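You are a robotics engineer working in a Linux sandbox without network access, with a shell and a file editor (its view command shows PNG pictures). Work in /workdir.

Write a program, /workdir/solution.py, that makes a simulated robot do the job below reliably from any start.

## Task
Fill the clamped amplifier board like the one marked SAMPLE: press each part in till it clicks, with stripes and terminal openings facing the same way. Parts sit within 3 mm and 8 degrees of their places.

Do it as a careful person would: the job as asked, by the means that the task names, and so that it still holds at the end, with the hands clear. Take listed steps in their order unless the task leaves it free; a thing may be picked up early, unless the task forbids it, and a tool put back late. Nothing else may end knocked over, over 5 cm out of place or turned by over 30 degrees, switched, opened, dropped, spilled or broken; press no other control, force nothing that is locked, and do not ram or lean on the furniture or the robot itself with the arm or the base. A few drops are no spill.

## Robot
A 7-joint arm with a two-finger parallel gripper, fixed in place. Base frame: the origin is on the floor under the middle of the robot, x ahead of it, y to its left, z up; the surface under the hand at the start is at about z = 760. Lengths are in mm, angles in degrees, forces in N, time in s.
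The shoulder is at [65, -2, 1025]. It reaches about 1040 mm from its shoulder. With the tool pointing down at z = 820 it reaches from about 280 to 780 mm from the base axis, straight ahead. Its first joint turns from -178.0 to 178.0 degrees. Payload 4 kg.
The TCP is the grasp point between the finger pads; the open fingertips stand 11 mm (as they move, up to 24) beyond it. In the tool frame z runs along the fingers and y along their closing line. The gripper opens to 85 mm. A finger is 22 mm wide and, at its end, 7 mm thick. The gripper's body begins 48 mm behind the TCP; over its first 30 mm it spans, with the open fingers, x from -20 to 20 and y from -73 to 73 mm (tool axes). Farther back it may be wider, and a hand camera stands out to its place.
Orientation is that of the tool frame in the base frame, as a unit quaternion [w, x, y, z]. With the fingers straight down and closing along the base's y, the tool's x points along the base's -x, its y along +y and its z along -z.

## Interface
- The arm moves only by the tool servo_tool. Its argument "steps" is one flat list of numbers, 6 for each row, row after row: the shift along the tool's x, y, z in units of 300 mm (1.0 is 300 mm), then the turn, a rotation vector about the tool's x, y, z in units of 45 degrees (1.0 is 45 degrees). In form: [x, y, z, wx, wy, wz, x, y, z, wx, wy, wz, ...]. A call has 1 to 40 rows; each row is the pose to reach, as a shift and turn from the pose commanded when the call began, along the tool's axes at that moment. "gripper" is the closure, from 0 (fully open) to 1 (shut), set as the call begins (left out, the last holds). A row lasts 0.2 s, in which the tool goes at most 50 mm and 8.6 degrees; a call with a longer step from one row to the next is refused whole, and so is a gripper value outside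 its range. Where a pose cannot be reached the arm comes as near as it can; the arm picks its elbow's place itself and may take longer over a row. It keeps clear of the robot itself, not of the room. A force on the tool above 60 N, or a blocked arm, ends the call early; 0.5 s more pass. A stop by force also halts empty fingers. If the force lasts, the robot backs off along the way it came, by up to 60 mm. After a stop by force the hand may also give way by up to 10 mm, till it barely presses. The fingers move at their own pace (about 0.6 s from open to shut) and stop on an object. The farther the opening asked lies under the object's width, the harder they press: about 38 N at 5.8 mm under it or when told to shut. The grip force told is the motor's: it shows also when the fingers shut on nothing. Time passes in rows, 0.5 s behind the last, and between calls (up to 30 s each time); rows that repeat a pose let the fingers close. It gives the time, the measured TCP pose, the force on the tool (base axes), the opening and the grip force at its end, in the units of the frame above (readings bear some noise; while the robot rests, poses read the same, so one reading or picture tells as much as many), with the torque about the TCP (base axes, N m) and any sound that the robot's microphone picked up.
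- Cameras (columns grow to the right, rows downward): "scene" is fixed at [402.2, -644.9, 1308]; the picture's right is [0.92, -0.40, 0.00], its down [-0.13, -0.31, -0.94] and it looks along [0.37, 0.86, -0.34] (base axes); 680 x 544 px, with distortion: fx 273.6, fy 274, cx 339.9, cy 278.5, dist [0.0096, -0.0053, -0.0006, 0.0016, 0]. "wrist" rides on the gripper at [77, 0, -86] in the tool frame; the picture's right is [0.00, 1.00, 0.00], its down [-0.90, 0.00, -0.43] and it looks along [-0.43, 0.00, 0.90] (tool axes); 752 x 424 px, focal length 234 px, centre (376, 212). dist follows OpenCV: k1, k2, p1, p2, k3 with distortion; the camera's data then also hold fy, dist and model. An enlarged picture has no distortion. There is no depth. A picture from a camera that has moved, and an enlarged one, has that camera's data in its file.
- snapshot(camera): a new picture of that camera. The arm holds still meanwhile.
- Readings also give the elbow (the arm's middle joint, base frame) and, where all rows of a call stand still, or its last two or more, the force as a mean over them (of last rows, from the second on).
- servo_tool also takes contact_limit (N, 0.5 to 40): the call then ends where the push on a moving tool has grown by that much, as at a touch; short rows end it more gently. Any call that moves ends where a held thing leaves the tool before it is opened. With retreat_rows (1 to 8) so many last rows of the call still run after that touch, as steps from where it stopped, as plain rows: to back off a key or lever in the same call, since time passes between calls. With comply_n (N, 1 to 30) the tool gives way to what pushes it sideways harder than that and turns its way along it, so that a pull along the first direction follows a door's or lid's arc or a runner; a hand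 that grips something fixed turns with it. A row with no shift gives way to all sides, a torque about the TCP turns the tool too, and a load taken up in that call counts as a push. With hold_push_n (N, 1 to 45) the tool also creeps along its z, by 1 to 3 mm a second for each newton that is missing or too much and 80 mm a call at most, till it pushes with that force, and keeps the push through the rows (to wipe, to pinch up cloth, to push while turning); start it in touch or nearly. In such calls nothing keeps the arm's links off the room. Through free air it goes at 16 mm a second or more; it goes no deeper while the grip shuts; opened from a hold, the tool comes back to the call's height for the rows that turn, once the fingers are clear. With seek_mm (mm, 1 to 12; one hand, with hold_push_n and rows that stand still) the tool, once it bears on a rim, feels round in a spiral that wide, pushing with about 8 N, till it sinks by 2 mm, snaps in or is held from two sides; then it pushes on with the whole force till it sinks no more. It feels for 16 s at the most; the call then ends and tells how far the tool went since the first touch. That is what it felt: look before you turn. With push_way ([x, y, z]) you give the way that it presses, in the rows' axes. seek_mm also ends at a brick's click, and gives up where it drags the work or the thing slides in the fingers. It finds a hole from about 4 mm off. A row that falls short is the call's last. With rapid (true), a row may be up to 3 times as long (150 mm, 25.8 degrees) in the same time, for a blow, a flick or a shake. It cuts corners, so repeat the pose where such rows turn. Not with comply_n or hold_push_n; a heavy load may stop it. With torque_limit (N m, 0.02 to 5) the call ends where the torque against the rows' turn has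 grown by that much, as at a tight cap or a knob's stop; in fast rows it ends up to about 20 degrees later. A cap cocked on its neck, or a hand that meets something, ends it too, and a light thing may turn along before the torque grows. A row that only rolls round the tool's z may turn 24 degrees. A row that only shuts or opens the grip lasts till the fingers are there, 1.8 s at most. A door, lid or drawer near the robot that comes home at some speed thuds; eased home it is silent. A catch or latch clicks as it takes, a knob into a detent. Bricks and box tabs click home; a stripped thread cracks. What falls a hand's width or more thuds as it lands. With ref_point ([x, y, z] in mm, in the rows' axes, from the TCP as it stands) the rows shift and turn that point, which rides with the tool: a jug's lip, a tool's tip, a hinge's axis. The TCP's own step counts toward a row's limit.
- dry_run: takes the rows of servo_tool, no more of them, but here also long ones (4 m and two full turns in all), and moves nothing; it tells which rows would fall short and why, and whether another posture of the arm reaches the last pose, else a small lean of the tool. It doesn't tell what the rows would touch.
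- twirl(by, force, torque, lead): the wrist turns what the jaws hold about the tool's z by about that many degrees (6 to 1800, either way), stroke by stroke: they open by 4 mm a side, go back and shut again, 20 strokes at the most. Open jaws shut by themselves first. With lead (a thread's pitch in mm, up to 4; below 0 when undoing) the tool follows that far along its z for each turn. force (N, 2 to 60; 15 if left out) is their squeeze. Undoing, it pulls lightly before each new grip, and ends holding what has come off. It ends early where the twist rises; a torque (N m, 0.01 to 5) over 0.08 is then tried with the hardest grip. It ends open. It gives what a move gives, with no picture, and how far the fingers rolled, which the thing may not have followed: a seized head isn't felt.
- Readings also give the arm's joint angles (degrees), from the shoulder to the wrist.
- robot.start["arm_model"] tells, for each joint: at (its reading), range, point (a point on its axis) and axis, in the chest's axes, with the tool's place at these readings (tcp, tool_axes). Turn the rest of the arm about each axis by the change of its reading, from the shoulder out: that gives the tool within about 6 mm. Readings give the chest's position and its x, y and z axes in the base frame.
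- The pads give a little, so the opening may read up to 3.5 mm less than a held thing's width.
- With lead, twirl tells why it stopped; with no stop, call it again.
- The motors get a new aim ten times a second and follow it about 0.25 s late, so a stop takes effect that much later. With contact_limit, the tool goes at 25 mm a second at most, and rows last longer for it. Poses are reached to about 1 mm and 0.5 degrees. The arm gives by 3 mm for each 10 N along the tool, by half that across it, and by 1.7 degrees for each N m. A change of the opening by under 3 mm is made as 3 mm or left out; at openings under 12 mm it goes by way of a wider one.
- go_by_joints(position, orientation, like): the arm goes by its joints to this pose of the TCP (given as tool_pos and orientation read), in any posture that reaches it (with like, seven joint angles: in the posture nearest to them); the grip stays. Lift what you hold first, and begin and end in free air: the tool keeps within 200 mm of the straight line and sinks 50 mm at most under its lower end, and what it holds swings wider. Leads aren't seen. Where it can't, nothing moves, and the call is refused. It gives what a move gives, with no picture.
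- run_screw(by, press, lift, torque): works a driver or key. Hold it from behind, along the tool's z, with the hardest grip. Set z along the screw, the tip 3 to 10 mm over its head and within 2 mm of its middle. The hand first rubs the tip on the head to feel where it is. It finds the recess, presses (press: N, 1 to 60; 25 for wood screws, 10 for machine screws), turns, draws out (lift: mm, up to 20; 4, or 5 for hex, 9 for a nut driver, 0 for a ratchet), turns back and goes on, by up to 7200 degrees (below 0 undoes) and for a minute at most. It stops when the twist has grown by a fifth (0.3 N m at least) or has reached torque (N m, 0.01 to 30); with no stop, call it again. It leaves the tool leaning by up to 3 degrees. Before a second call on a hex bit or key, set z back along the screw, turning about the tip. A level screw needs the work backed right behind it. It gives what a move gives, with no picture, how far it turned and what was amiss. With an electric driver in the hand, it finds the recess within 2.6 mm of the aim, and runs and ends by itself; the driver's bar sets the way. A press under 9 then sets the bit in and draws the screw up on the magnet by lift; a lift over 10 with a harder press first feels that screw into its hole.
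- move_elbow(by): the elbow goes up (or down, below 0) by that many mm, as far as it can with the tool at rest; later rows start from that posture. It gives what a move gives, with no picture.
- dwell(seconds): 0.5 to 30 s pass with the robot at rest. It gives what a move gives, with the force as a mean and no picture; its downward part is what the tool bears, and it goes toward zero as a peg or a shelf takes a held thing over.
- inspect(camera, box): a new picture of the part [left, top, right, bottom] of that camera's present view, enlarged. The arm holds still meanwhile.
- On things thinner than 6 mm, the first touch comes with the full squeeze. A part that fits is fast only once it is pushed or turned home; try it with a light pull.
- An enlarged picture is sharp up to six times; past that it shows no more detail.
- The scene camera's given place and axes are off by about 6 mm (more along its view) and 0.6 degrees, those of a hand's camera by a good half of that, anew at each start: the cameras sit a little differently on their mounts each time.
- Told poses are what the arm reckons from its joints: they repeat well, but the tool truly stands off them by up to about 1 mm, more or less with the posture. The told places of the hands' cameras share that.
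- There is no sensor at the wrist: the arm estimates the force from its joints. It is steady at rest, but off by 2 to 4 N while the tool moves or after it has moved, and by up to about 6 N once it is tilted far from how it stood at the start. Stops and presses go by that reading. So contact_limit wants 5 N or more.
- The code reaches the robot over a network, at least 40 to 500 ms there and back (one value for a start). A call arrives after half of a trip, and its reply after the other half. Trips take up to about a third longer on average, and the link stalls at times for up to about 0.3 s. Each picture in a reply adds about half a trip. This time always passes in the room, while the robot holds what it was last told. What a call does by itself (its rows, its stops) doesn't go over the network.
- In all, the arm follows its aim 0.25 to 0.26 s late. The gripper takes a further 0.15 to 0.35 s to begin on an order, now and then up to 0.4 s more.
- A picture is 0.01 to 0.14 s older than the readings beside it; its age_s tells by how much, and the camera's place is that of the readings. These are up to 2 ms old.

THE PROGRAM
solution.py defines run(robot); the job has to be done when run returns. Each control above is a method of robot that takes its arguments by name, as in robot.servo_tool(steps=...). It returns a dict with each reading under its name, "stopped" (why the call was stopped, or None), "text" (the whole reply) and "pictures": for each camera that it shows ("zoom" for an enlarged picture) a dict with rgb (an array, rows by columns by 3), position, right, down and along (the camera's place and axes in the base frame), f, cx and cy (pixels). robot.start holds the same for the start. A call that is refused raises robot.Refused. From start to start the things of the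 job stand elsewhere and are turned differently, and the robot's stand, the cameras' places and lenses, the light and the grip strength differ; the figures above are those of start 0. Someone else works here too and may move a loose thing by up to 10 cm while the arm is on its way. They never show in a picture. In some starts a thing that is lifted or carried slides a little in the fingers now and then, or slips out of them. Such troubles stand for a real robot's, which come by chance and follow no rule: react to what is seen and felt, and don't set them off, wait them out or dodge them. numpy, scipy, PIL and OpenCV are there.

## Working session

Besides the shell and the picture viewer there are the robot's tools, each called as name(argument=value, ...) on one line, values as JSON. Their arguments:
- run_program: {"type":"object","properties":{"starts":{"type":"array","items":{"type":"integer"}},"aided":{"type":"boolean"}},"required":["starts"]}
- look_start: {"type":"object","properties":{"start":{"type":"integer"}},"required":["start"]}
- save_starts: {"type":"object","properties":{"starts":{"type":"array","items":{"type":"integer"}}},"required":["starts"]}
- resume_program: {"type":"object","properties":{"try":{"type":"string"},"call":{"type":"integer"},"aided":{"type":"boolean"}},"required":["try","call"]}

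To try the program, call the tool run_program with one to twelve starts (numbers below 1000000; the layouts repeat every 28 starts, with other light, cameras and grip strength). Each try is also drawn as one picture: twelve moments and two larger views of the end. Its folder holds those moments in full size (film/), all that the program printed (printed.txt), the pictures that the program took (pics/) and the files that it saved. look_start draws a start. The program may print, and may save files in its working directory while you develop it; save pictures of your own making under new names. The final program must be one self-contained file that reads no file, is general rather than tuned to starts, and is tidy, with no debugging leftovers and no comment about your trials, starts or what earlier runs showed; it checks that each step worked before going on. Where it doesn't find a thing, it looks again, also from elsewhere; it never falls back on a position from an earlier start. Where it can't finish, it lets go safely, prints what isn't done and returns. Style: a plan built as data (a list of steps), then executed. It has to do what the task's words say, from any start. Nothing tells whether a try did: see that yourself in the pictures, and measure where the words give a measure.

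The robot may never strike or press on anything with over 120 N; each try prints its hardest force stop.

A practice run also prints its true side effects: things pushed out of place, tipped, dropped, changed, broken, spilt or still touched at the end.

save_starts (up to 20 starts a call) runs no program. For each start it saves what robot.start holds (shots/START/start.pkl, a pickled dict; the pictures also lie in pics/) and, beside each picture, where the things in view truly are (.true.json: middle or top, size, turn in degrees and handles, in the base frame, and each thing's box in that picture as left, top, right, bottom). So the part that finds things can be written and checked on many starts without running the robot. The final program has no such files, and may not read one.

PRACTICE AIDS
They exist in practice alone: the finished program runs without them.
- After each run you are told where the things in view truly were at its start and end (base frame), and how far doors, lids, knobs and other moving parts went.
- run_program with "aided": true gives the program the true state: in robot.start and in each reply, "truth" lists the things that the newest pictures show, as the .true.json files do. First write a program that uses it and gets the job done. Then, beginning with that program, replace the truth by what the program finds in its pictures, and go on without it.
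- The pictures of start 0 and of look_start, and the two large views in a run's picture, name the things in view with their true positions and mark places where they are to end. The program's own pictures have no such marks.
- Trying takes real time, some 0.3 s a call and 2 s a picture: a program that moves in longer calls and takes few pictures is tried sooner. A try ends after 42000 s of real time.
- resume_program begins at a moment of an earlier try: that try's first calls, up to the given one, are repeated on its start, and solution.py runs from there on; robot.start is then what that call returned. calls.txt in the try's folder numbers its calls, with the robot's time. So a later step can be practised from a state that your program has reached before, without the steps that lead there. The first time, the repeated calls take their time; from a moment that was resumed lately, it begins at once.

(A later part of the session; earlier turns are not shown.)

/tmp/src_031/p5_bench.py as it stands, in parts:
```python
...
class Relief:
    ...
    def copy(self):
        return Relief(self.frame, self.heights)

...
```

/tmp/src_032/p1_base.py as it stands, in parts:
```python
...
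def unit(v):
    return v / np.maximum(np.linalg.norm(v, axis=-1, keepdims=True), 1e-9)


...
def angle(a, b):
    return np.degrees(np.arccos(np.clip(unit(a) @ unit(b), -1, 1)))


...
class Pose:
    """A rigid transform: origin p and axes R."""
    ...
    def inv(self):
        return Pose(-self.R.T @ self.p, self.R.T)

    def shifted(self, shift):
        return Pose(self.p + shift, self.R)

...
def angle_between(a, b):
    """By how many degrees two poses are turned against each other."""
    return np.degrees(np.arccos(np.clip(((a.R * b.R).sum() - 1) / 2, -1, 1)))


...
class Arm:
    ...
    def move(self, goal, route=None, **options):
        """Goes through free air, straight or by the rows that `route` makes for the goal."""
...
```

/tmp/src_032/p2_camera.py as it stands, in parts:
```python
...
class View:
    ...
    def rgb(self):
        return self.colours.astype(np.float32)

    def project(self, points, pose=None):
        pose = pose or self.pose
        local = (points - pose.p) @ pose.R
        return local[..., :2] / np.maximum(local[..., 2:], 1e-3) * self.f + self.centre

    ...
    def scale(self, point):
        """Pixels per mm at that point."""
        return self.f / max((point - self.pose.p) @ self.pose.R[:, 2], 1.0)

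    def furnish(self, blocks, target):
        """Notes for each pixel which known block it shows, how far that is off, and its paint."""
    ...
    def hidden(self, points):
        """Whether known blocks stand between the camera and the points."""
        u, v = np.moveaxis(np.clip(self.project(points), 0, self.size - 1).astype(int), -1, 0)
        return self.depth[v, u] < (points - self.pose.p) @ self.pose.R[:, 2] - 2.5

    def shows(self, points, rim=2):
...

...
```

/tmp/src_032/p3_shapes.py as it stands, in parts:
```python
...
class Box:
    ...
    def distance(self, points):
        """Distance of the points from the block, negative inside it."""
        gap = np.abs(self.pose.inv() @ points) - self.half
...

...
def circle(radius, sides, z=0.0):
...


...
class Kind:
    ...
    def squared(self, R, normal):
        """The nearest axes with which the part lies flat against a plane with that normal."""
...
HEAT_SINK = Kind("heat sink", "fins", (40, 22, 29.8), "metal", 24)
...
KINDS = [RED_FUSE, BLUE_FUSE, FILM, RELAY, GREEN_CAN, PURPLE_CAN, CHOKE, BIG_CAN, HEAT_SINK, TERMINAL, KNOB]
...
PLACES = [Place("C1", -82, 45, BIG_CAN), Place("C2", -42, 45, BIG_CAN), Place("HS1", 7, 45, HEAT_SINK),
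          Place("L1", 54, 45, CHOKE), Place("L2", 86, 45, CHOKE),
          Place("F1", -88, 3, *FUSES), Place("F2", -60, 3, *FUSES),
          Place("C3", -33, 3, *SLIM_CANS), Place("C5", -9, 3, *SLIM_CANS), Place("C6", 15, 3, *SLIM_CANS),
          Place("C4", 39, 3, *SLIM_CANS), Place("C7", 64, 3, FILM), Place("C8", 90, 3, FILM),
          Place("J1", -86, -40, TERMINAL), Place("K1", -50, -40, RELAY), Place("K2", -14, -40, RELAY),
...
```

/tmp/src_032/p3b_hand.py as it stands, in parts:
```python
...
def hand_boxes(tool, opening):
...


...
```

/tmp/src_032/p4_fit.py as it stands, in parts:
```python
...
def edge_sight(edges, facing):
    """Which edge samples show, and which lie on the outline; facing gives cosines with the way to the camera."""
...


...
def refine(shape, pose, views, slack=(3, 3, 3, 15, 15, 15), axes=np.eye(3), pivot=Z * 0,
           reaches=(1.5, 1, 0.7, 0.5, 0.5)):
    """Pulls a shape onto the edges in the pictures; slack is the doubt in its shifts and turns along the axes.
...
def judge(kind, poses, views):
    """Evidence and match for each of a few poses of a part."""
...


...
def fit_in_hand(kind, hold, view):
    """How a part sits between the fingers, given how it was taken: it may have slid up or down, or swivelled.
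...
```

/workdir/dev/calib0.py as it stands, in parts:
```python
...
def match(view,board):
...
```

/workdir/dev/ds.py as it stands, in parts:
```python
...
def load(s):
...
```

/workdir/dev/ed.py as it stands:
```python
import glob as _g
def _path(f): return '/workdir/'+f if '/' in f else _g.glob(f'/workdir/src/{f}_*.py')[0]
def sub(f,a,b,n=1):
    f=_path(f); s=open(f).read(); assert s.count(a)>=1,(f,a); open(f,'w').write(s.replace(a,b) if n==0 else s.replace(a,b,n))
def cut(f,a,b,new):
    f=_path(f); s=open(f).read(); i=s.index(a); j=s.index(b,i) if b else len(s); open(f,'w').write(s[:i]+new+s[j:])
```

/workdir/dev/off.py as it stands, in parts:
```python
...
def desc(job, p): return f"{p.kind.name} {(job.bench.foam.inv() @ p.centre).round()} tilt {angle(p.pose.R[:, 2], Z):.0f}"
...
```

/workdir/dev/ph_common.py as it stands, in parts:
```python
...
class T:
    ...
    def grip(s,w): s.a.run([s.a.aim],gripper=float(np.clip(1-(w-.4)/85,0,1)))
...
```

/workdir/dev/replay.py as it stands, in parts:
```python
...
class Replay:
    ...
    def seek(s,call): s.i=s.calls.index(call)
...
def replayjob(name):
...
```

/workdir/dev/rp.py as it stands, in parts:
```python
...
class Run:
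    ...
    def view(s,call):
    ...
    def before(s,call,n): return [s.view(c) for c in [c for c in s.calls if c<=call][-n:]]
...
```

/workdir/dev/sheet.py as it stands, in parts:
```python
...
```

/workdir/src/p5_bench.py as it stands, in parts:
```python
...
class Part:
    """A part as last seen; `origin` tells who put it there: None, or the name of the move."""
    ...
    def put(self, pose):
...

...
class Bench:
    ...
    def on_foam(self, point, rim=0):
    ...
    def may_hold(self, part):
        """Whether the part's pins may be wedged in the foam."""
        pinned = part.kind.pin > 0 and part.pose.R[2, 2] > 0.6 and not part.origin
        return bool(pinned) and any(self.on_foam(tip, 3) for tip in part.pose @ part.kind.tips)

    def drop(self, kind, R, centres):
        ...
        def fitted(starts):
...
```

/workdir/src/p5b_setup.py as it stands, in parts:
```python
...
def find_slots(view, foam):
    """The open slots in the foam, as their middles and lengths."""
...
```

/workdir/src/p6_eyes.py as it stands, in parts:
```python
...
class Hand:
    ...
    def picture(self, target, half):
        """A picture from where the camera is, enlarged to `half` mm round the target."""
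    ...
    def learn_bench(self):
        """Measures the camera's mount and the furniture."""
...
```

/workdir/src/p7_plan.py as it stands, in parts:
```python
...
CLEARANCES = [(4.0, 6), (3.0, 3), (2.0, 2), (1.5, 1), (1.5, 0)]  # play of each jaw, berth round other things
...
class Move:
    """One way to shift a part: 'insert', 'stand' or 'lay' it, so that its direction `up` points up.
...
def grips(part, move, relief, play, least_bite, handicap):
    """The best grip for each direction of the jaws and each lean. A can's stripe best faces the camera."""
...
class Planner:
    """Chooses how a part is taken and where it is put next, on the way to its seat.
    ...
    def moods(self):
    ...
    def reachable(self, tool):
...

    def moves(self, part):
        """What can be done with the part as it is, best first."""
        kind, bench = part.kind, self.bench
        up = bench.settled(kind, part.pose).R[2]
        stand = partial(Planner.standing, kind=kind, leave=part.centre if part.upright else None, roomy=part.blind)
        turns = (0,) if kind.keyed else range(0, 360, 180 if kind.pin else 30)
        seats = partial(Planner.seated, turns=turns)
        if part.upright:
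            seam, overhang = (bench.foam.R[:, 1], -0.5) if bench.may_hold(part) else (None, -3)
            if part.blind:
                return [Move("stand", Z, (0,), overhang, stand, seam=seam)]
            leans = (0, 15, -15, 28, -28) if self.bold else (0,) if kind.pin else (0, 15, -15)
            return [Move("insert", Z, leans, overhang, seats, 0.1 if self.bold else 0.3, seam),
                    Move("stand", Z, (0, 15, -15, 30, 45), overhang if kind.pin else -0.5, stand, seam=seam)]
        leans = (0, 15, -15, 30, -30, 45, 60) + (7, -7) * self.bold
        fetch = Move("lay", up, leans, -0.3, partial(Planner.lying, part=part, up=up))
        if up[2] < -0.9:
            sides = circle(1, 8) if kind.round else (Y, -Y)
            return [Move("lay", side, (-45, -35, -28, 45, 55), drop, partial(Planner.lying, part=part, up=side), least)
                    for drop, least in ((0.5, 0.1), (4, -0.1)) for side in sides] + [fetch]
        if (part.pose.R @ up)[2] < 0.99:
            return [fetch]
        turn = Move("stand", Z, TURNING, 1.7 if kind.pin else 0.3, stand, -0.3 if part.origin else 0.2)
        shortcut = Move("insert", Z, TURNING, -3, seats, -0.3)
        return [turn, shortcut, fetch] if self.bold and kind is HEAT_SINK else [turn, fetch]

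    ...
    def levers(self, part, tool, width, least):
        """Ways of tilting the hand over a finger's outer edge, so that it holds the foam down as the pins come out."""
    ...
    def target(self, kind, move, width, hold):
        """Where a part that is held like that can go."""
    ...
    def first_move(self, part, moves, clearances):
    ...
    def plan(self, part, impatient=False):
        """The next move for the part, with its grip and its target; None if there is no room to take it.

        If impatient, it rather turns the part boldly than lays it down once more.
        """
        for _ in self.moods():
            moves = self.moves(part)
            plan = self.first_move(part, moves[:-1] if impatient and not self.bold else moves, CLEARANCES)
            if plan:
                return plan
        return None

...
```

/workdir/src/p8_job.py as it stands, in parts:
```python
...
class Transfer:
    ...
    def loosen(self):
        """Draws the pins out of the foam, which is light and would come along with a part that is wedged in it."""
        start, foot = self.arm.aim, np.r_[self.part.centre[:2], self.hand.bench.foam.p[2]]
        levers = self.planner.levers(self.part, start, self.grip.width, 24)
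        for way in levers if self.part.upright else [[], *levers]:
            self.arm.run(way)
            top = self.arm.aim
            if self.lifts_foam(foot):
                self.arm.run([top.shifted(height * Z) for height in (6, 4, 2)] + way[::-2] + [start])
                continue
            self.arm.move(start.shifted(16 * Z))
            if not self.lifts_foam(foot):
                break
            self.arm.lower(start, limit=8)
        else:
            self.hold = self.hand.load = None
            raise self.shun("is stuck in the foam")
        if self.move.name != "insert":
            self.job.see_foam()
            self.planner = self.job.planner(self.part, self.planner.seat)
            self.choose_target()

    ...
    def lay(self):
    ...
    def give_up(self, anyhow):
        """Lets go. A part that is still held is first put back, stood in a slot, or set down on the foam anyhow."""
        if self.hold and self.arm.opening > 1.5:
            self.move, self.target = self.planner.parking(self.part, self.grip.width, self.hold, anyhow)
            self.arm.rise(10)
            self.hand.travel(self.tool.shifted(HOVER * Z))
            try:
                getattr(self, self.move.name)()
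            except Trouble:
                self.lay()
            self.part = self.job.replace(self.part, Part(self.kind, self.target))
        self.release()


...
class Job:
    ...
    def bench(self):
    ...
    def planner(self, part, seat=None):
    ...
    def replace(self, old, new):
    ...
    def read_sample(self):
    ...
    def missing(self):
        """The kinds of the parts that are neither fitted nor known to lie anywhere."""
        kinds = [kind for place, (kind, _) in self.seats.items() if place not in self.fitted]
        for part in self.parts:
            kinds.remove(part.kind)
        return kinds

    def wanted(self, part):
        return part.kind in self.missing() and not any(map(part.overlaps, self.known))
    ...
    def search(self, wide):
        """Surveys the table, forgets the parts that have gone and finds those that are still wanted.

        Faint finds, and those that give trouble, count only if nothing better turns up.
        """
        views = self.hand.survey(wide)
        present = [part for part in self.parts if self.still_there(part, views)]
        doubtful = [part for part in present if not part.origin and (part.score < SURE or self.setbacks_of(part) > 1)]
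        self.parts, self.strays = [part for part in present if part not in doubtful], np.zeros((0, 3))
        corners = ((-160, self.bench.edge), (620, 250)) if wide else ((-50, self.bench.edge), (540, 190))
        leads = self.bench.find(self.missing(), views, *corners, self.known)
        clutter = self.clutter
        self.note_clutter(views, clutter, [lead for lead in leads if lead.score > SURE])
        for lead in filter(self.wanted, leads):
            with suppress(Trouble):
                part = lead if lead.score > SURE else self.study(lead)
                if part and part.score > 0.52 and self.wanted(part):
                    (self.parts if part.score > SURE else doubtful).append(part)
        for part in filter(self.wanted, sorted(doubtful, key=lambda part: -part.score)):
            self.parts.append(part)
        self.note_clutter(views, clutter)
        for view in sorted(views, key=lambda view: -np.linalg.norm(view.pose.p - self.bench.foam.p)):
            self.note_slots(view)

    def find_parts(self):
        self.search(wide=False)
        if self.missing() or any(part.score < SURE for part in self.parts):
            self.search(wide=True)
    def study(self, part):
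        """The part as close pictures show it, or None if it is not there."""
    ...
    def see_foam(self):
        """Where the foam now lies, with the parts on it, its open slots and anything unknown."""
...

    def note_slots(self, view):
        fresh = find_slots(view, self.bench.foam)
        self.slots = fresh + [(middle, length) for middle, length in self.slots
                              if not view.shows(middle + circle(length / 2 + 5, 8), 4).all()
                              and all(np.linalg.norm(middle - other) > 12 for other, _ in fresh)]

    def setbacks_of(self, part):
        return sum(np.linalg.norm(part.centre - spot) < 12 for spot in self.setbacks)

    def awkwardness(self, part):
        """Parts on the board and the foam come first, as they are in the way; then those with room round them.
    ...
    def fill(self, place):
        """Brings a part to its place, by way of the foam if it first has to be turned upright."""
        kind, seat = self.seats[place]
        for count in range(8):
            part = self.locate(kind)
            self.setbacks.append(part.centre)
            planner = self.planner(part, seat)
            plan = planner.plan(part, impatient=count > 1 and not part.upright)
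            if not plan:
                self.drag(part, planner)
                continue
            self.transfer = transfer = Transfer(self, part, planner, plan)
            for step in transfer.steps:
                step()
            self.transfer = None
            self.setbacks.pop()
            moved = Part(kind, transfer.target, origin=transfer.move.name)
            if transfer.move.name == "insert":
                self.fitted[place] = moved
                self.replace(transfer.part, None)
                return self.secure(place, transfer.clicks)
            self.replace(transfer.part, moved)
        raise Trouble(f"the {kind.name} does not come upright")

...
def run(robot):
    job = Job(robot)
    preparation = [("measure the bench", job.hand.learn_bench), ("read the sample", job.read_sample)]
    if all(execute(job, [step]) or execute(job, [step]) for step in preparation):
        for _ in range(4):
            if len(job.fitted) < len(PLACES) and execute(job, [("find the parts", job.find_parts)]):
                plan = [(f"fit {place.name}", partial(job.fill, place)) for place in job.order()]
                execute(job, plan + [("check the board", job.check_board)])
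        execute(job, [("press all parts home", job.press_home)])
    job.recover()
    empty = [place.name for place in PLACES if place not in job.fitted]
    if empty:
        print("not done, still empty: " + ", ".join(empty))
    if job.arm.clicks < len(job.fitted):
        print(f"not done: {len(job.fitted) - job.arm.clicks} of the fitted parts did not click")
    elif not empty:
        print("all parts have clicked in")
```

View /tmp/g.jpg

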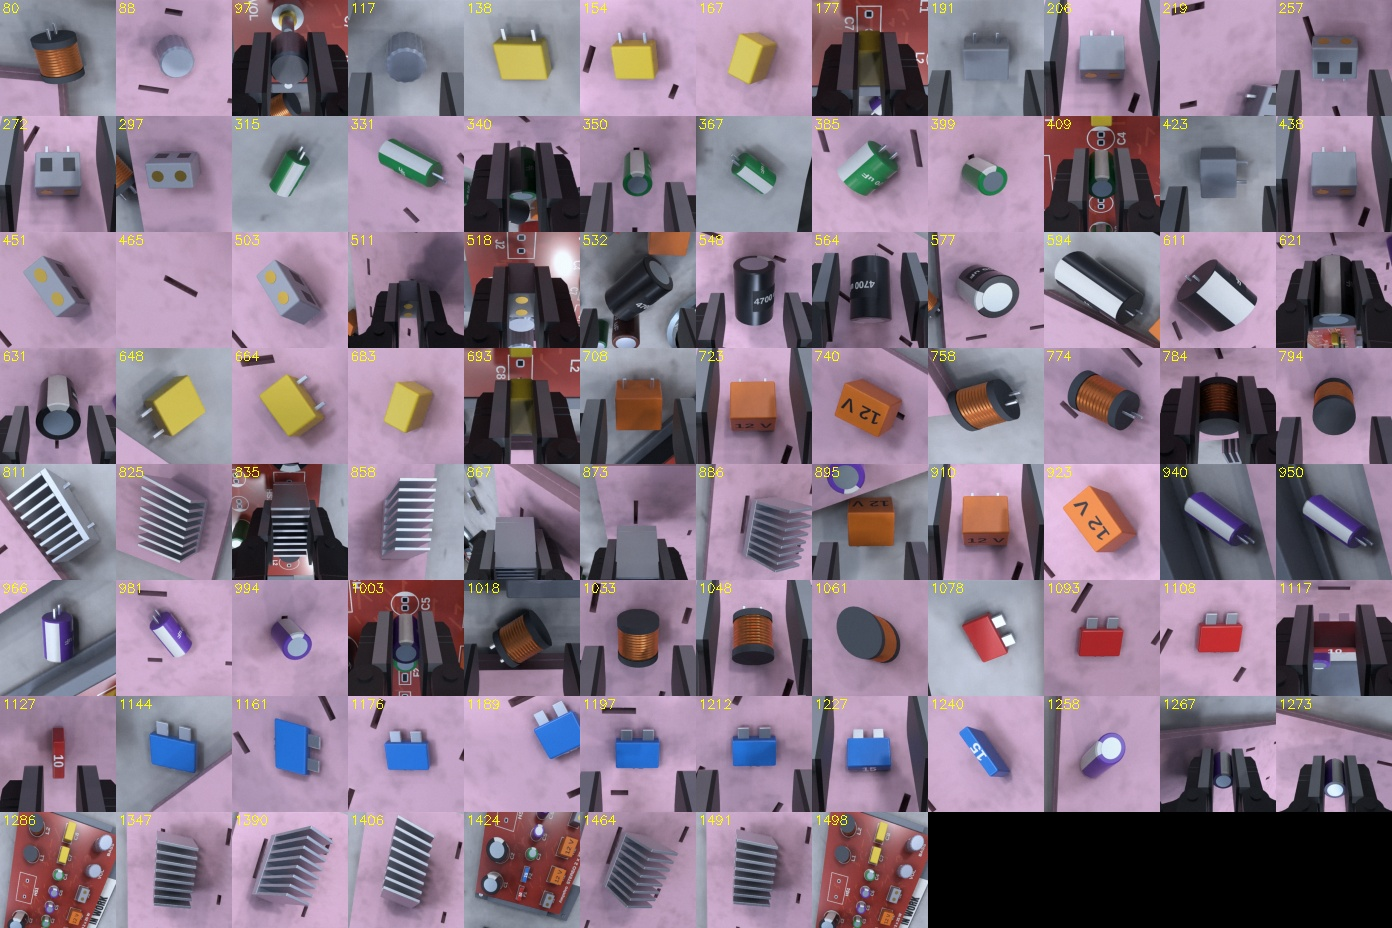

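save_starts(starts=[8017])

```text
shots/8017: start.pkl, pics/000_scene.true.json, pics/000_wrist.true.json
```

```bash
cd /workdir; python dev/sheet.py 035_start8017 805 892 1 400; cp /tmp/g.jpg /tmp/g1.jpg; sed -n 826,886p runs/035_start8017/calls.txt | awk '{printf "%s:%s:%s ", $1,$2,substr($4,1,3)}'
```

```text
26
826:1963.1:ser 827:1963.2:ins 828:1966.4:mov 829:1970.3:ser 830:1970.4:ins 831:1974.5:ser 832:1975.9:ser 833:1977.2:ser 834:1982.0:ser 835:1982.2:ins 836:1984.0:ser 837:1988.9:ser 838:1990.2:ser 839:1992.6:ser 840:1993.9:ser 841:1996.1:ser 842:1997.6:ser 843:2000.9:ser 844:2001.0:ins 845:2003.4:ser 846:2003.6:ins 847:2007.1:ser 848:2007.2:ins 849:2009.8:ser 850:2010.0:ins 851:2012.6:ser 852:2012.7:ins 853:2015.2:ser 854:2015.3:ins 855:2017.9:ser 856:2018.1:ins 857:2021.3:ser 858:2021.5:ins 859:2023.9:ser 860:2024.1:ins 861:2033.5:mov 862:2041.4:ser 863:2041.6:ins 864:2045.6:ser 865:2046.8:ser 866:2052.1:ser 867:2052.2:ins 868:2053.6:ser 869:2053.8:ins 870:2056.5:ser 871:2056.6:ins 872:2058.0:ser 873:2058.2:ins 874:2059.7:ser 875:2067.7:ser 876:2067.9:ins 877:2069.6:ser 878:2077.9:ser 879:2078.8:ser 880:2080.1:ser 881:2082.2:ser 882:2083.7:ser 883:2088.0:ser 884:2088.1:ins 885:2090.7:ser 886:2090.9:ins 
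```

View /tmp/g1.jpg

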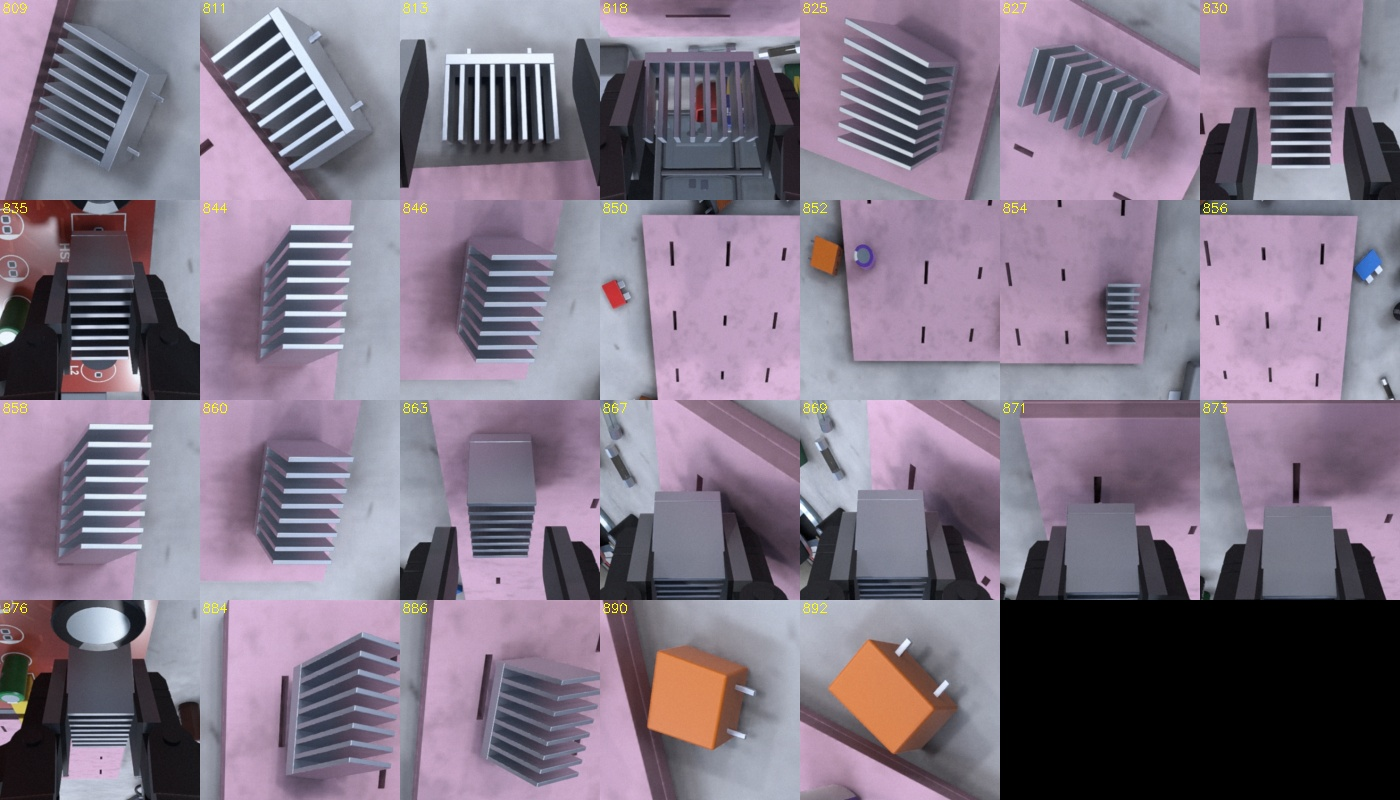

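```bash
cd /workdir; cat >> dev/replay.py <<'E'
def ov(view,kind,pose,size=330):
    img = np.clip(view.rgb[..., ::-1], 0, 255).astype('u1').copy()
    e = kind.fine.edges; way = unit(pose.inv() @ view.pose.p - e[:, :3]); sh, _ = edge_sight(e, lambda c: (way * c).sum(1))
    P=pose @ e[sh, :3]
    for u, v in view.project(P[~view.hidden(P)]): cv2.circle(img, (int(u), int(v)), 1, (0, 255, 0), -1)
    c = pose @ kind.middle; u, v = view.project(c); h = (kind.size.max()*.5+12) * view.scale(c)
    return cv2.warpAffine(img, np.array([[size / 2 / h, 0, size / 2 - u * size / 2 / h], [0, size / 2 / h, size / 2 - v * size / 2 / h]]), (size, size))
def cached(name):
    r,job=replayjob(name); f=f'/tmp/{name}.pkl'; h=job.hand
    if os.path.exists(f): h.correction,h.balance,h.bench,h.table,job.model,seats,job.clutter,job.slots,parts=pickle.load(open(f,'rb'))
    else:
        h.learn_bench(); job.read_sample(); job.search(False); seats={p.name:(k.name,s) for p,(k,s) in job.seats.items()}; parts=[(p.kind.name,p.pose,p.score) for p in job.parts]
        pickle.dump((h.correction,h.balance,h.bench,h.table,job.model,seats,job.clutter,job.slots,parts),open(f,'wb'))
    K={k.name:k for k in KINDS}; job.seats={p:(K[seats[p.name][0]],seats[p.name][1]) for p in PLACES}; job.parts=[Part(K[k],p,s) for k,p,s in parts]; job.replace(None,None)
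    return r,job
P={p.name:p for p in PLACES}
E
cat > /tmp/a.py <<'E'
exec(open('/workdir/dev/replay.py').read())
r,job=cached('035_start8017'); K=HEAT_SINK; seat=job.seats[P['HS1']][1]; job.parts=[]
ims=[]
for cs,ch,ci,org in ((825,830,835,'stand'),(858,863,876,None)):
    r.seek(848 if org is None else 807); job.see_foam(); f=job.bench.foam
    r.seek(cs); part=job.study(Part(K,f@Pose([76,61,0]),origin=org)); print(desc(job,part),part.score,f.inv()@part.pose.p)
    pl=job.planner(part,seat); move,grip,target=pl.plan(part)
    r.seek(ch); hv=job.hand.picture(part.centre,38); pose=refine(K.fine,part.pose,[hv],(1.5,1.5,.05,.01,.01,3),pivot=K.middle)[0]; print(move.name,pl.bold,'shift',pose.p-part.pose.p,'tool diff',hv.tool.p-grip.tool.shifted(30*grip.up).p,angle_between(hv.tool,grip.tool))
    ims.append(ov(hv,K,pose,400))
    tool=hv.tool.shifted(-30*Z+pose.p-part.pose.p); hold=tool.inv()@part.pose.shifted(pose.p-part.pose.p); R=K.squared(hold.R,Y); hold=Pose(hold@K.middle*[1,0,1]-R@K.middle,R)
    job.arm.opening=22.; r.seek(ci); v=job.hand.picture(job.bench.board.p,38); v.furnish(job.bench.blocks+hand_boxes(v.tool,22.),v.tool@hold@K.middle); new=fit_in_hand(K,hold,v); job.arm.opening=85.
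    print('hold',hold@K.middle,'->',new@K.middle,angle(hold.R[:,2],new.R[:,2]),judge(K,[v.tool@hold,v.tool@new],[v]))
    ims+=[ov(v,K,v.tool@hold,400),ov(v,K,v.tool@new,400)]
cv2.imwrite('/tmp/g.jpg',np.vstack([np.hstack(ims[:3]),np.hstack(ims[3:])]))
E
timeout 550 python /tmp/a.py
```

```text
heat sink [75. 61. 14.] tilt 0 0.7736340696559397 [75.1 60.8 -0.5]
insert False shift [ 0.   0.1 -0. ] tool diff [ 0.  -0.1 -0.2] 0.14083259198685819
hold [ 0.6  0.  11. ] -> [ 0.3  0.1 15.2] 2.2845055051804484 (array([ 69. , 117.6]), array([0.4, 0.6]))
heat sink [76. 61. 14.] tilt 0 0.7126818102196113 [76.1 61.1 -0.7]Traceback (most recent call last):
  File "/tmp/a.py", line 7, in <module>
    pl=job.planner(part,seat); move,grip,target=pl.plan(part)
                               ^^^^^^^^^^^^^^^^
TypeError: cannot unpack non-iterable NoneType object
```

View /tmp/g.jpg

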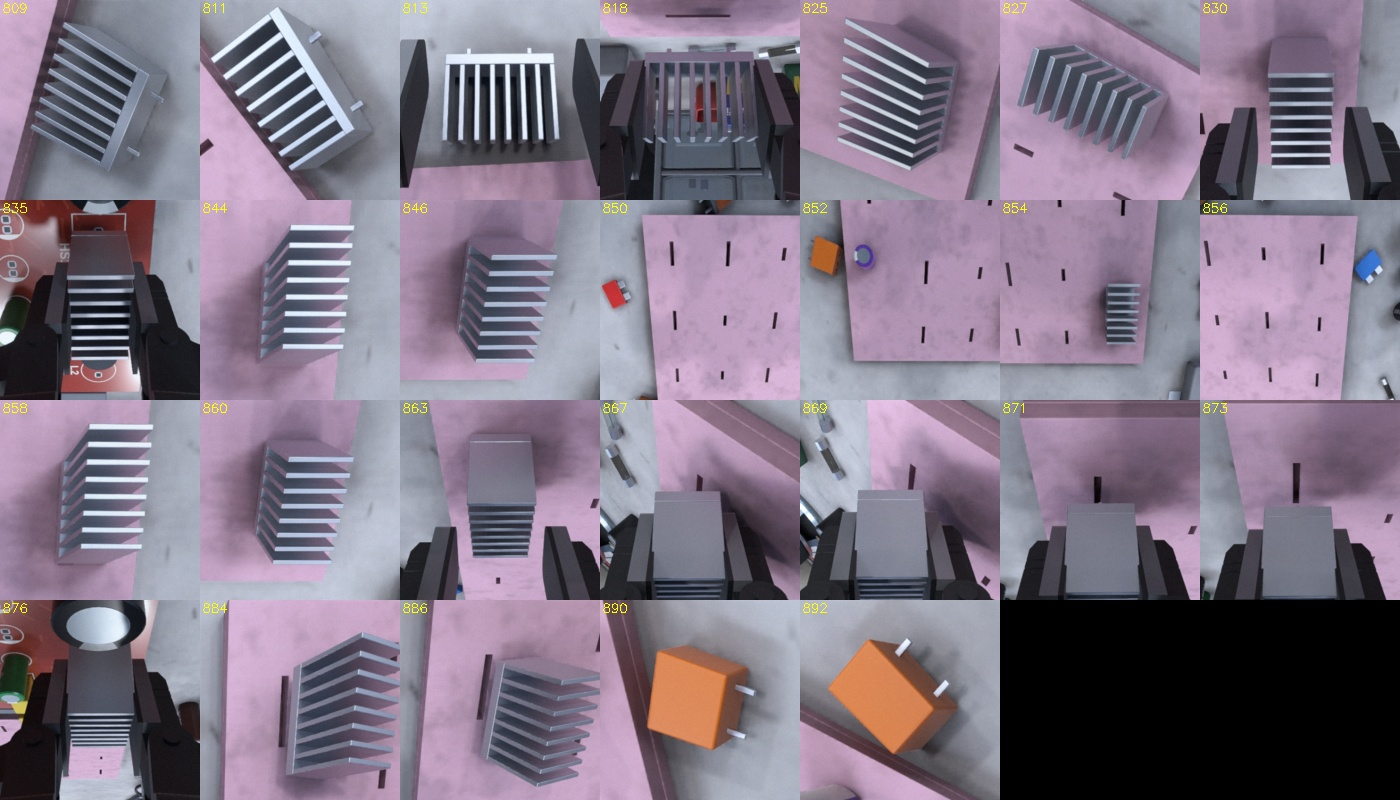

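```bash
cd /workdir; cat > /tmp/a.py <<'E'
exec(open('/workdir/dev/replay.py').read())
r,job=cached('035_start8017'); K=HEAT_SINK; seat=job.seats[P['HS1']][1]; job.parts=[]
for p,(k,s) in job.seats.items():
    if p.name!='HS1': job.fitted[p]=Part(k,job.bench.board@s,origin='insert')
ims=[]
r.seek(848); job.see_foam(); f=job.bench.foam
for c in (850,852,854,856): r.seek(c); job.note_slots(job.hand.picture(f.p,80))
r.seek(884); part=job.study(Part(K,f@Pose([76,61,0]))); print(desc(job,part),part.score,f.inv()@part.pose.p,part.upright,(part.pose@K.tips)[:,2]-f.p[2])
job.parts=[part]; job.slots.append((f@[76,61,0],28.)); job.strays=np.zeros((0,3))
for org in (None,'stand'):
  part.origin=org; pl=job.planner(part,seat); plan=pl.plan(part); print(org,plan and (plan[0].name,plan[1].merit,angle(plan[1].tool.R[:,2],-Z),pl.bold))
  for m in pl.moves(part):
    g=[q for rank,(play,berth) in enumerate(CLEARANCES[:1]) for q in grips(part,m,pl.reliefs[berth],play,1.2,.1*rank)]
    print('  ',m.name,m.least,len(g),[(round(float(q.merit),2),round(q.width),bool(pl.reachable(q.tool)),[2*len(w) for w in pl.levers(part,q.tool,q.width,0)],pl.target(K,m,q.width,q.tool.inv()@part.pose) is not None) for q in sorted(g,key=lambda q:-q.merit)[:10]])
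E
timeout 550 python /tmp/a.py
```

```text
heat sink [69. 46. 18.] tilt 25 0.7082340394329543 [69.1 52.3  4.6] True [-0.1 -0.2]
None ('stand', np.float64(0.17991458920115144), np.float64(15.000998491598056), False)
   insert 0.3 2 [(0.15, 40, True, [44, 42], False), (0.15, 40, False, [0, 0], False)]
   stand -inf 9 [(0.18, 40, True, [44, 44], True), (0.18, 40, False, [0, 0], True), (0.16, 40, False, [0, 0], True), (0.15, 40, True, [44, 42], False), (0.15, 40, False, [0, 0], True), (0.03, 40, True, [44, 10], False), (0.03, 40, False, [0, 0], False), (0.02, 40, False, [0, 0], True), (-0.07, 40, False, [0, 0], False)]
stand ('stand', np.float64(0.7284259021116334), np.float64(15.000998491598056), False)
   insert 0.3 2 [(0.29, 40, True, [44, 42], False), (0.29, 40, False, [0, 0], False)]
   stand -inf 9 [(0.73, 40, True, [44, 44], True), (0.73, 40, False, [0, 0], True), (0.71, 40, False, [0, 0], True), (0.69, 40, True, [44, 42], False), (0.69, 40, False, [0, 0], True), (0.58, 40, True, [44, 12], False), (0.58, 40, False, [0, 0], False), (0.57, 40, False, [0, 0], True), (0.49, 40, False, [0, 0], False)]
```

```bash
cd /workdir; cat > /tmp/a.py <<'E'
exec(open('/workdir/dev/replay.py').read())
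r,job=cached('035_start8017'); K=HEAT_SINK; seat=job.seats[P['HS1']][1]; job.parts=[]
ims=[]
for cs,ch,cis,org in ((825,830,(835,),'stand'),(858,863,(873,876),None)):
    r.seek(848 if org is None else 807); job.see_foam(); f=job.bench.foam
    r.seek(cs); part=job.study(Part(K,f@Pose([76,61,0]),origin=org))
    r.seek(ch); hv=job.hand.picture(part.centre,38); pose=refine(K.fine,part.pose,[hv],(1.5,1.5,.05,.01,.01,3),pivot=K.middle)[0]
    tool=hv.tool.shifted(-30*Z+pose.p-part.pose.p); hold=tool.inv()@part.pose.shifted(pose.p-part.pose.p); R=K.squared(hold.R,Y); hold=Pose(hold@K.middle*[1,0,1]-R@K.middle,R)
    for ci in cis:
      job.arm.opening=22.; r.seek(ci); v=job.hand.picture(job.bench.board.p,38); v.furnish(job.bench.blocks+hand_boxes(v.tool,22.),v.tool@hold@K.middle); new=fit_in_hand(K,hold,v); job.arm.opening=85.
      print(ci,'lean',angle(v.tool.R[:,2],-Z).round(),'hold',hold@K.middle,'->',new@K.middle,angle(hold.R[:,2],new.R[:,2]),judge(K,[v.tool@hold,v.tool@new],[v]))
      ims+=[np.vstack([ov(v,K,v.tool@hold,400),ov(v,K,v.tool@new,400)])]
cv2.imwrite('/tmp/g.jpg',np.hstack(ims))
# how deep do the pins of possibly wedged parts sit?
import re
K={k.name:k for k in KINDS}; out=[]
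for d in sorted(glob.glob('/workdir/runs/03[012]_*')):
    S=pickle.load(open(d+'/state.pkl','rb')); L=open(d+'/log.txt').read().splitlines()
    for i,l in enumerate(L):
        m=re.match(r'\[(\d+) \d+s\] PLAN \w+ (.*?)!? lean',l)
        if not m or not any('came along' in x for x in L[i+1:i+5]): continue
        st=S['states'][int(m[1])]; foam=Pose(*st['foam']); k=K[m[2]]
        c=[q for q in st['parts'] if q[0]==m[2] and not q[3] and q[1][1][2,2]>.6]
        if c: q=min(c,key=lambda q:np.linalg.norm(q[1][0]-foam.p)); nxt=[x for x in L[i+1:i+8] if 'came along' in x]; out.append((round(((Pose(*q[1])@k.tips)[:,2].min()-foam.p[2]),1),round(angle(q[1][1][:,2],Z)),k.name[:5],''.join(x.split('along ')[1][0] for x in nxt)))
print([(float(a),b,c,d) for a,b,c,d in sorted(out)][-22:],len(out))
E
timeout 550 python /tmp/a.py
```

```text
835 lean 0.0 hold [ 0.6  0.  11. ] -> [ 0.3  0.1 15.2] 2.2845055051804484 (array([ 69. , 117.6]), array([0.4, 0.6]))
873 lean 28.0 hold [-4.3  0.  15.5] -> [-3.9 -0.  15.8] 0.008432033741053434 (array([83.6, 96.4]), array([0.5, 0.5]))
876 lean 28.0 hold [-4.3  0.  15.5] -> [-0.   0.  23.5] 15.466515671611086 (array([ 64.1, 101.8]), array([0.4, 0.5]))
[(-5.4, 0, 'choke', 'FF'), (-5.4, 0, 'film ', 'FF'), (-5.4, 0, 'green', 'FF'), (-5.4, 0, 'heat ', 'FF'), (-5.3, 0, 'heat ', 'FF'), (-5.3, 0, 'large', 'FF'), (-5.2, 0, 'choke', 'FF'), (-5.2, 0, 'film ', 'T'), (-5.1, 7, 'film ', 'FF'), (-4.9, 0, 'green', 'FF'), (-4.9, 0, 'relay', 'T'), (-4.7, 0, 'purpl', 'FT'), (-4.7, 4, 'relay', 'FF'), (-4.7, 9, 'heat ', 'FF'), (-4.6, 0, 'purpl', 'FT'), (-4.3, 9, 'heat ', 'FF'), (-4.1, 0, 'green', 'FF'), (-3.3, 12, 'relay', 'FF'), (-2.8, 1, 'film ', 'FF'), (-2.5, 3, 'purpl', 'FF'), (-2.4, 3, 'purpl', 'FF'), (-1.4, 30, 'choke', 'FF')] 39
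```

View /tmp/g.jpg

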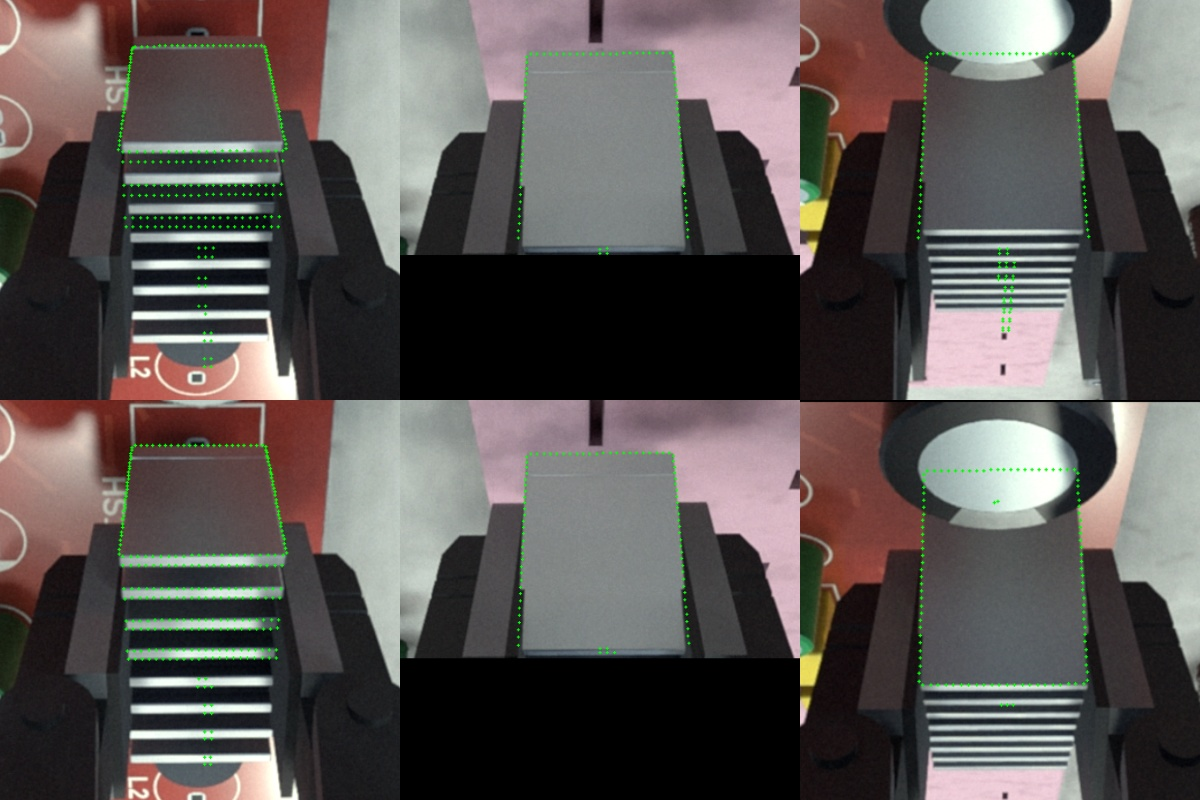

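```bash
cd /workdir; cat > /tmp/e.py <<'E'
exec(open('/workdir/dev/ed.py').read())
# 1 slots next to parts are remembered
cut('p8',"    def note_slots(self","    def setbacks_of",'''    def note_slots(self, view):
        """Takes in the slots that a picture shows; those that it cannot show, or that a part may hide, are kept."""
        def hidden(middle, length):
            return (not view.shows(middle + circle(length / 2 + 5, 8), 4).all()
                    or any(part.box.distance(middle) < length / 2 + 10 for part in self.parts))
        fresh = find_slots(view, self.bench.foam)
        self.slots = fresh + [(middle, length) for middle, length in self.slots if hidden(middle, length)
                              and all(np.linalg.norm(middle - other) > 12 for other, _ in fresh)]

''')
sub('p8',"""        self.note_slots(view)
        for part in self.parts:
            if before.on_foam(part.centre):
                part.put(shift @ part.pose)
""","""        for part in self.parts:
            if before.on_foam(part.centre):
                part.put(shift @ part.pose)
        self.note_slots(view)
""")
# 2 a part parked in a slot is known to stand loose
sub('p8',"""            try:
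                getattr(self, self.move.name)()
            except Trouble:
                self.lay()
            self.part = self.job.replace(self.part, Part(self.kind, self.target))
""","""            origin = "stand" if self.move.name == "stand" else None
            try:
                getattr(self, self.move.name)()
            except Trouble:
                origin = None
                self.lay()
            self.part = self.job.replace(self.part, Part(self.kind, self.target, origin=origin))
""")
# 3 only sunk pins can be wedged
sub('p5',"""        return bool(pinned) and any(self.on_foam(tip, 3) for tip in part.pose @ part.kind.tips)
""","""        tips = part.pose @ part.kind.tips
        return bool(pinned) and any(self.on_foam(tip, 3) and tip[2] < self.foam.p[2] - 1 for tip in tips)
""")
E
python /tmp/e.py; grep -n "origin" src/p[5-8]*.py | cut -c1-190
```

```text
src/p5_bench.py:45:    """A part as last seen; `origin` tells who put it there: None, or the name of the move."""
src/p5_bench.py:47:    def __init__(self, kind, pose, score=1.0, origin=None):
src/p5_bench.py:48:        self.kind, self.score, self.origin = kind, score, origin
src/p5_bench.py:58:        return self.kind is CHOKE and self.upright and self.origin != "stand"
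src/p5_bench.py:94:        pinned = part.kind.pin > 0 and part.pose.R[2, 2] > 0.6 and not part.origin
src/p5_bench.py:121:        """Scores, axes and origins of the likeliest ways in which the part may rest near a spot."""
src/p5_bench.py:146:            origins = self.drop(kind, axes, centres)
src/p5_bench.py:147:            scores = rate(kind.rough, axes, origins, views, size < 0.5)[0].reshape(len(R), count)
src/p5_bench.py:150:            R, p = axes[best], origins[best]
src/p7_plan.py:156:        spots = [spot for spot in self.free_spots if not part.origin or np.linalg.norm(spot - part.centre) > 20]
src/p7_plan.py:183:        turn = Move("stand", Z, TURNING, 1.7 if kind.pin else 0.3, stand, -0.3 if part.origin else 0.2)
src/p7_plan.py:214:    def leads_on(self, kind, pose, origin):
src/p7_plan.py:216:        if origin == "insert" or (pose.R[2, 2] > 0.5 if origin == "lay" else not kind.pin):
src/p7_plan.py:220:            part = Part(kind, pose, origin=origin)
src/p7_plan.py:221:            self.verdicts[key] = any(self.attempt(part, move, CLEARANCES[:1 if origin == "lay" else 3])
src/p8_job.py:61:        self.part = self.job.replace(part, Part(kind, part.pose.shifted(shift), origin=part.origin))
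src/p8_job.py:214:            origin = "stand" if self.move.name == "stand" else None
src/p8_job.py:218:                origin = None
src/p8_job.py:220:            self.part = self.job.replace(self.part, Part(self.kind, self.target, origin=origin))
src/p8_job.py:301:        doubtful = [part for part in present if not part.origin and (part.score < SURE or self.setbacks_of(part) > 1)]
src/p8_job.py:334:                options = [bench.polish(kind, [part.pose], views, bool(part.origin))]
src/p8_job.py:335:                if not part.origin or options[0].score < SURE:
src/p8_job.py:338:                plain = (part.origin == "stand" and best.upright) or shows_pins(best, views)
src/p8_job.py:344:        best = bench.polish(kind, [best.pose], views, bool(part.origin))
src/p8_job.py:346:            R = part.pose.R if part.origin == "stand" else bench.foam.R @ about(Z, 90)
src/p8_job.py:348:        return Part(kind, best.pose, best.score, part.origin if best.upright == part.upright else None)
src/p8_job.py:382:        if part.origin or self.bench.on_board(part.centre):
src/p8_job.py:402:            if part and part.origin != "stand":
src/p8_job.py:429:            moved = Part(kind, transfer.target, origin=transfer.move.name)
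```

```bash
cd /workdir; cat > /tmp/e.py <<'E'
exec(open('/workdir/dev/ed.py').read())
cut('p7',"""        leans = (0, 15, -15, 30, -30, 45, 60) + (7, -7) * self.bold""","        if (part.pose.R @ up)[2] < 0.99:","""        fetch = self.fetching(part, up)
        if up[2] < -0.9:
            return [*self.overturning(part), fetch]
""")
sub('p7','''    def moves(self, part):
        """What can be done with the part as it is, best first."""''','''    def fetching(self, part, up):
        """The move that lays the part on a free spot of the foam, with the same side up."""
        leans = (0, 15, -15, 30, -30, 45, 60) + (7, -7) * self.bold
        return Move("lay", up, leans, -0.3, partial(Planner.lying, part=part, up=up))

    def overturning(self, part):
        """The moves that lay a part which stands on one end on its side."""
        sides = circle(1, 8) if part.kind.round else (Y, -Y)
        return [Move("lay", side, (-45, -35, -28, 45, 55), drop, partial(Planner.lying, part=part, up=side), least)
                for drop, least in ((0.5, 0.1), (4, -0.1)) for side in sides]

    def moves(self, part):
        """What can be done with the part as it is, best first; the last move only puts it elsewhere."""''')
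cut('p7',"        If impatient, it rather turns","            if plan:",'''        If impatient, it turns a lying part boldly rather than lay it down once more, and lays a standing one down.
        """
        for _ in self.moods():
            moves = self.moves(part)
            if impatient and part.upright and self.bold:
                moves += [*self.overturning(part), self.fetching(part, Z)]
            elif impatient and not part.upright and not self.bold:
                moves.pop()
            plan = self.first_move(part, moves, CLEARANCES)
''')
sub('p8',"impatient=count > 1 and not part.upright)","impatient=self.setbacks_of(part) > 3 if part.upright else count > 1)")
sub('p8',"for way in levers if self.part.upright else [[], *levers]:","for way in levers if self.part.upright and levers else [[], *levers]:")
sub('p8',"        for _ in range(4):\n            if len(job.fitted)","        for _ in range(5):\n            if len(job.fitted)")
E
python /tmp/e.py; awk 'length>120{print FILENAME":"FNR": "length}' src/*.py
cat > /tmp/a.py <<'E'
exec(open('/workdir/dev/replay.py').read())
r,job=cached('035_start8017'); K=HEAT_SINK; seat=job.seats[P['HS1']][1]; job.parts=[]
for p,(k,s) in job.seats.items():
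    if p.name!='HS1': job.fitted[p]=Part(k,job.bench.board@s,origin='insert')
long=lambda:[(job.bench.foam.inv()@m).round(1) for m,l in job.slots if l>25]
print(long()); f=job.bench.foam; job.parts=[Part(K,f@Pose([76,61,0]),origin='stand')]
r.seek(848); job.see_foam(); f=job.bench.foam; print(long())
r.seek(884); part=job.study(Part(K,f@Pose([76,61,0]))); job.parts=[part]; job.strays=np.zeros((0,3)); print(job.bench.may_hold(part))
def show(imp):
    t=time.time(); pl=job.planner(part,seat); plan=pl.plan(part,imp); print(imp,plan and (plan[0].name,plan[0].up,plan[1].merit,angle(plan[1].tool.R[:,2],-Z),pl.bold,f.inv()@plan[2].p),time.time()-t)
show(False); keep=job.slots; job.slots=[s for s in job.slots if s[1]<25]; show(False); show(True)
job.slots=keep; part=Part(K,f@Pose([76,61,0])); job.parts=[part]; show(False); show(True); part.origin='stand'; show(False)
E
timeout 550 python /tmp/a.py
```

```text
[array([76. , 60.7,  0. ])]
[array([76. , 60.7,  0. ])]
False
False ('stand', array([0., 0., 1.]), np.float64(0.7284259021116334), np.float64(15.000998491598056), False, array([76. , 60.7,  0. ])) 0.4783482551574707
False None 1.225224256515503
True ('lay', array([0., 0., 1.]), np.float64(0.7647304367564742), np.float64(15.000998491598056), True, array([-12.,  -4.,   0.])) 3.3909263610839844
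False ('insert', array([0., 0., 1.]), np.float64(0.46141290857467043), np.float64(28.000000049860674), True, array([-262.1,   57.4,    8.6])) 5.590728282928467
True ('insert', array([0., 0., 1.]), np.float64(0.46141290857467043), np.float64(28.000000049860674), True, array([-262.1,   57.4,    8.6])) 5.603638648986816
False ('insert', array([0., 0., 1.]), np.float64(0.6384287792247305), np.float64(0.0017429803103445954), False, array([-262.1,   57.4,    8.6])) 0.1125943660736084
```

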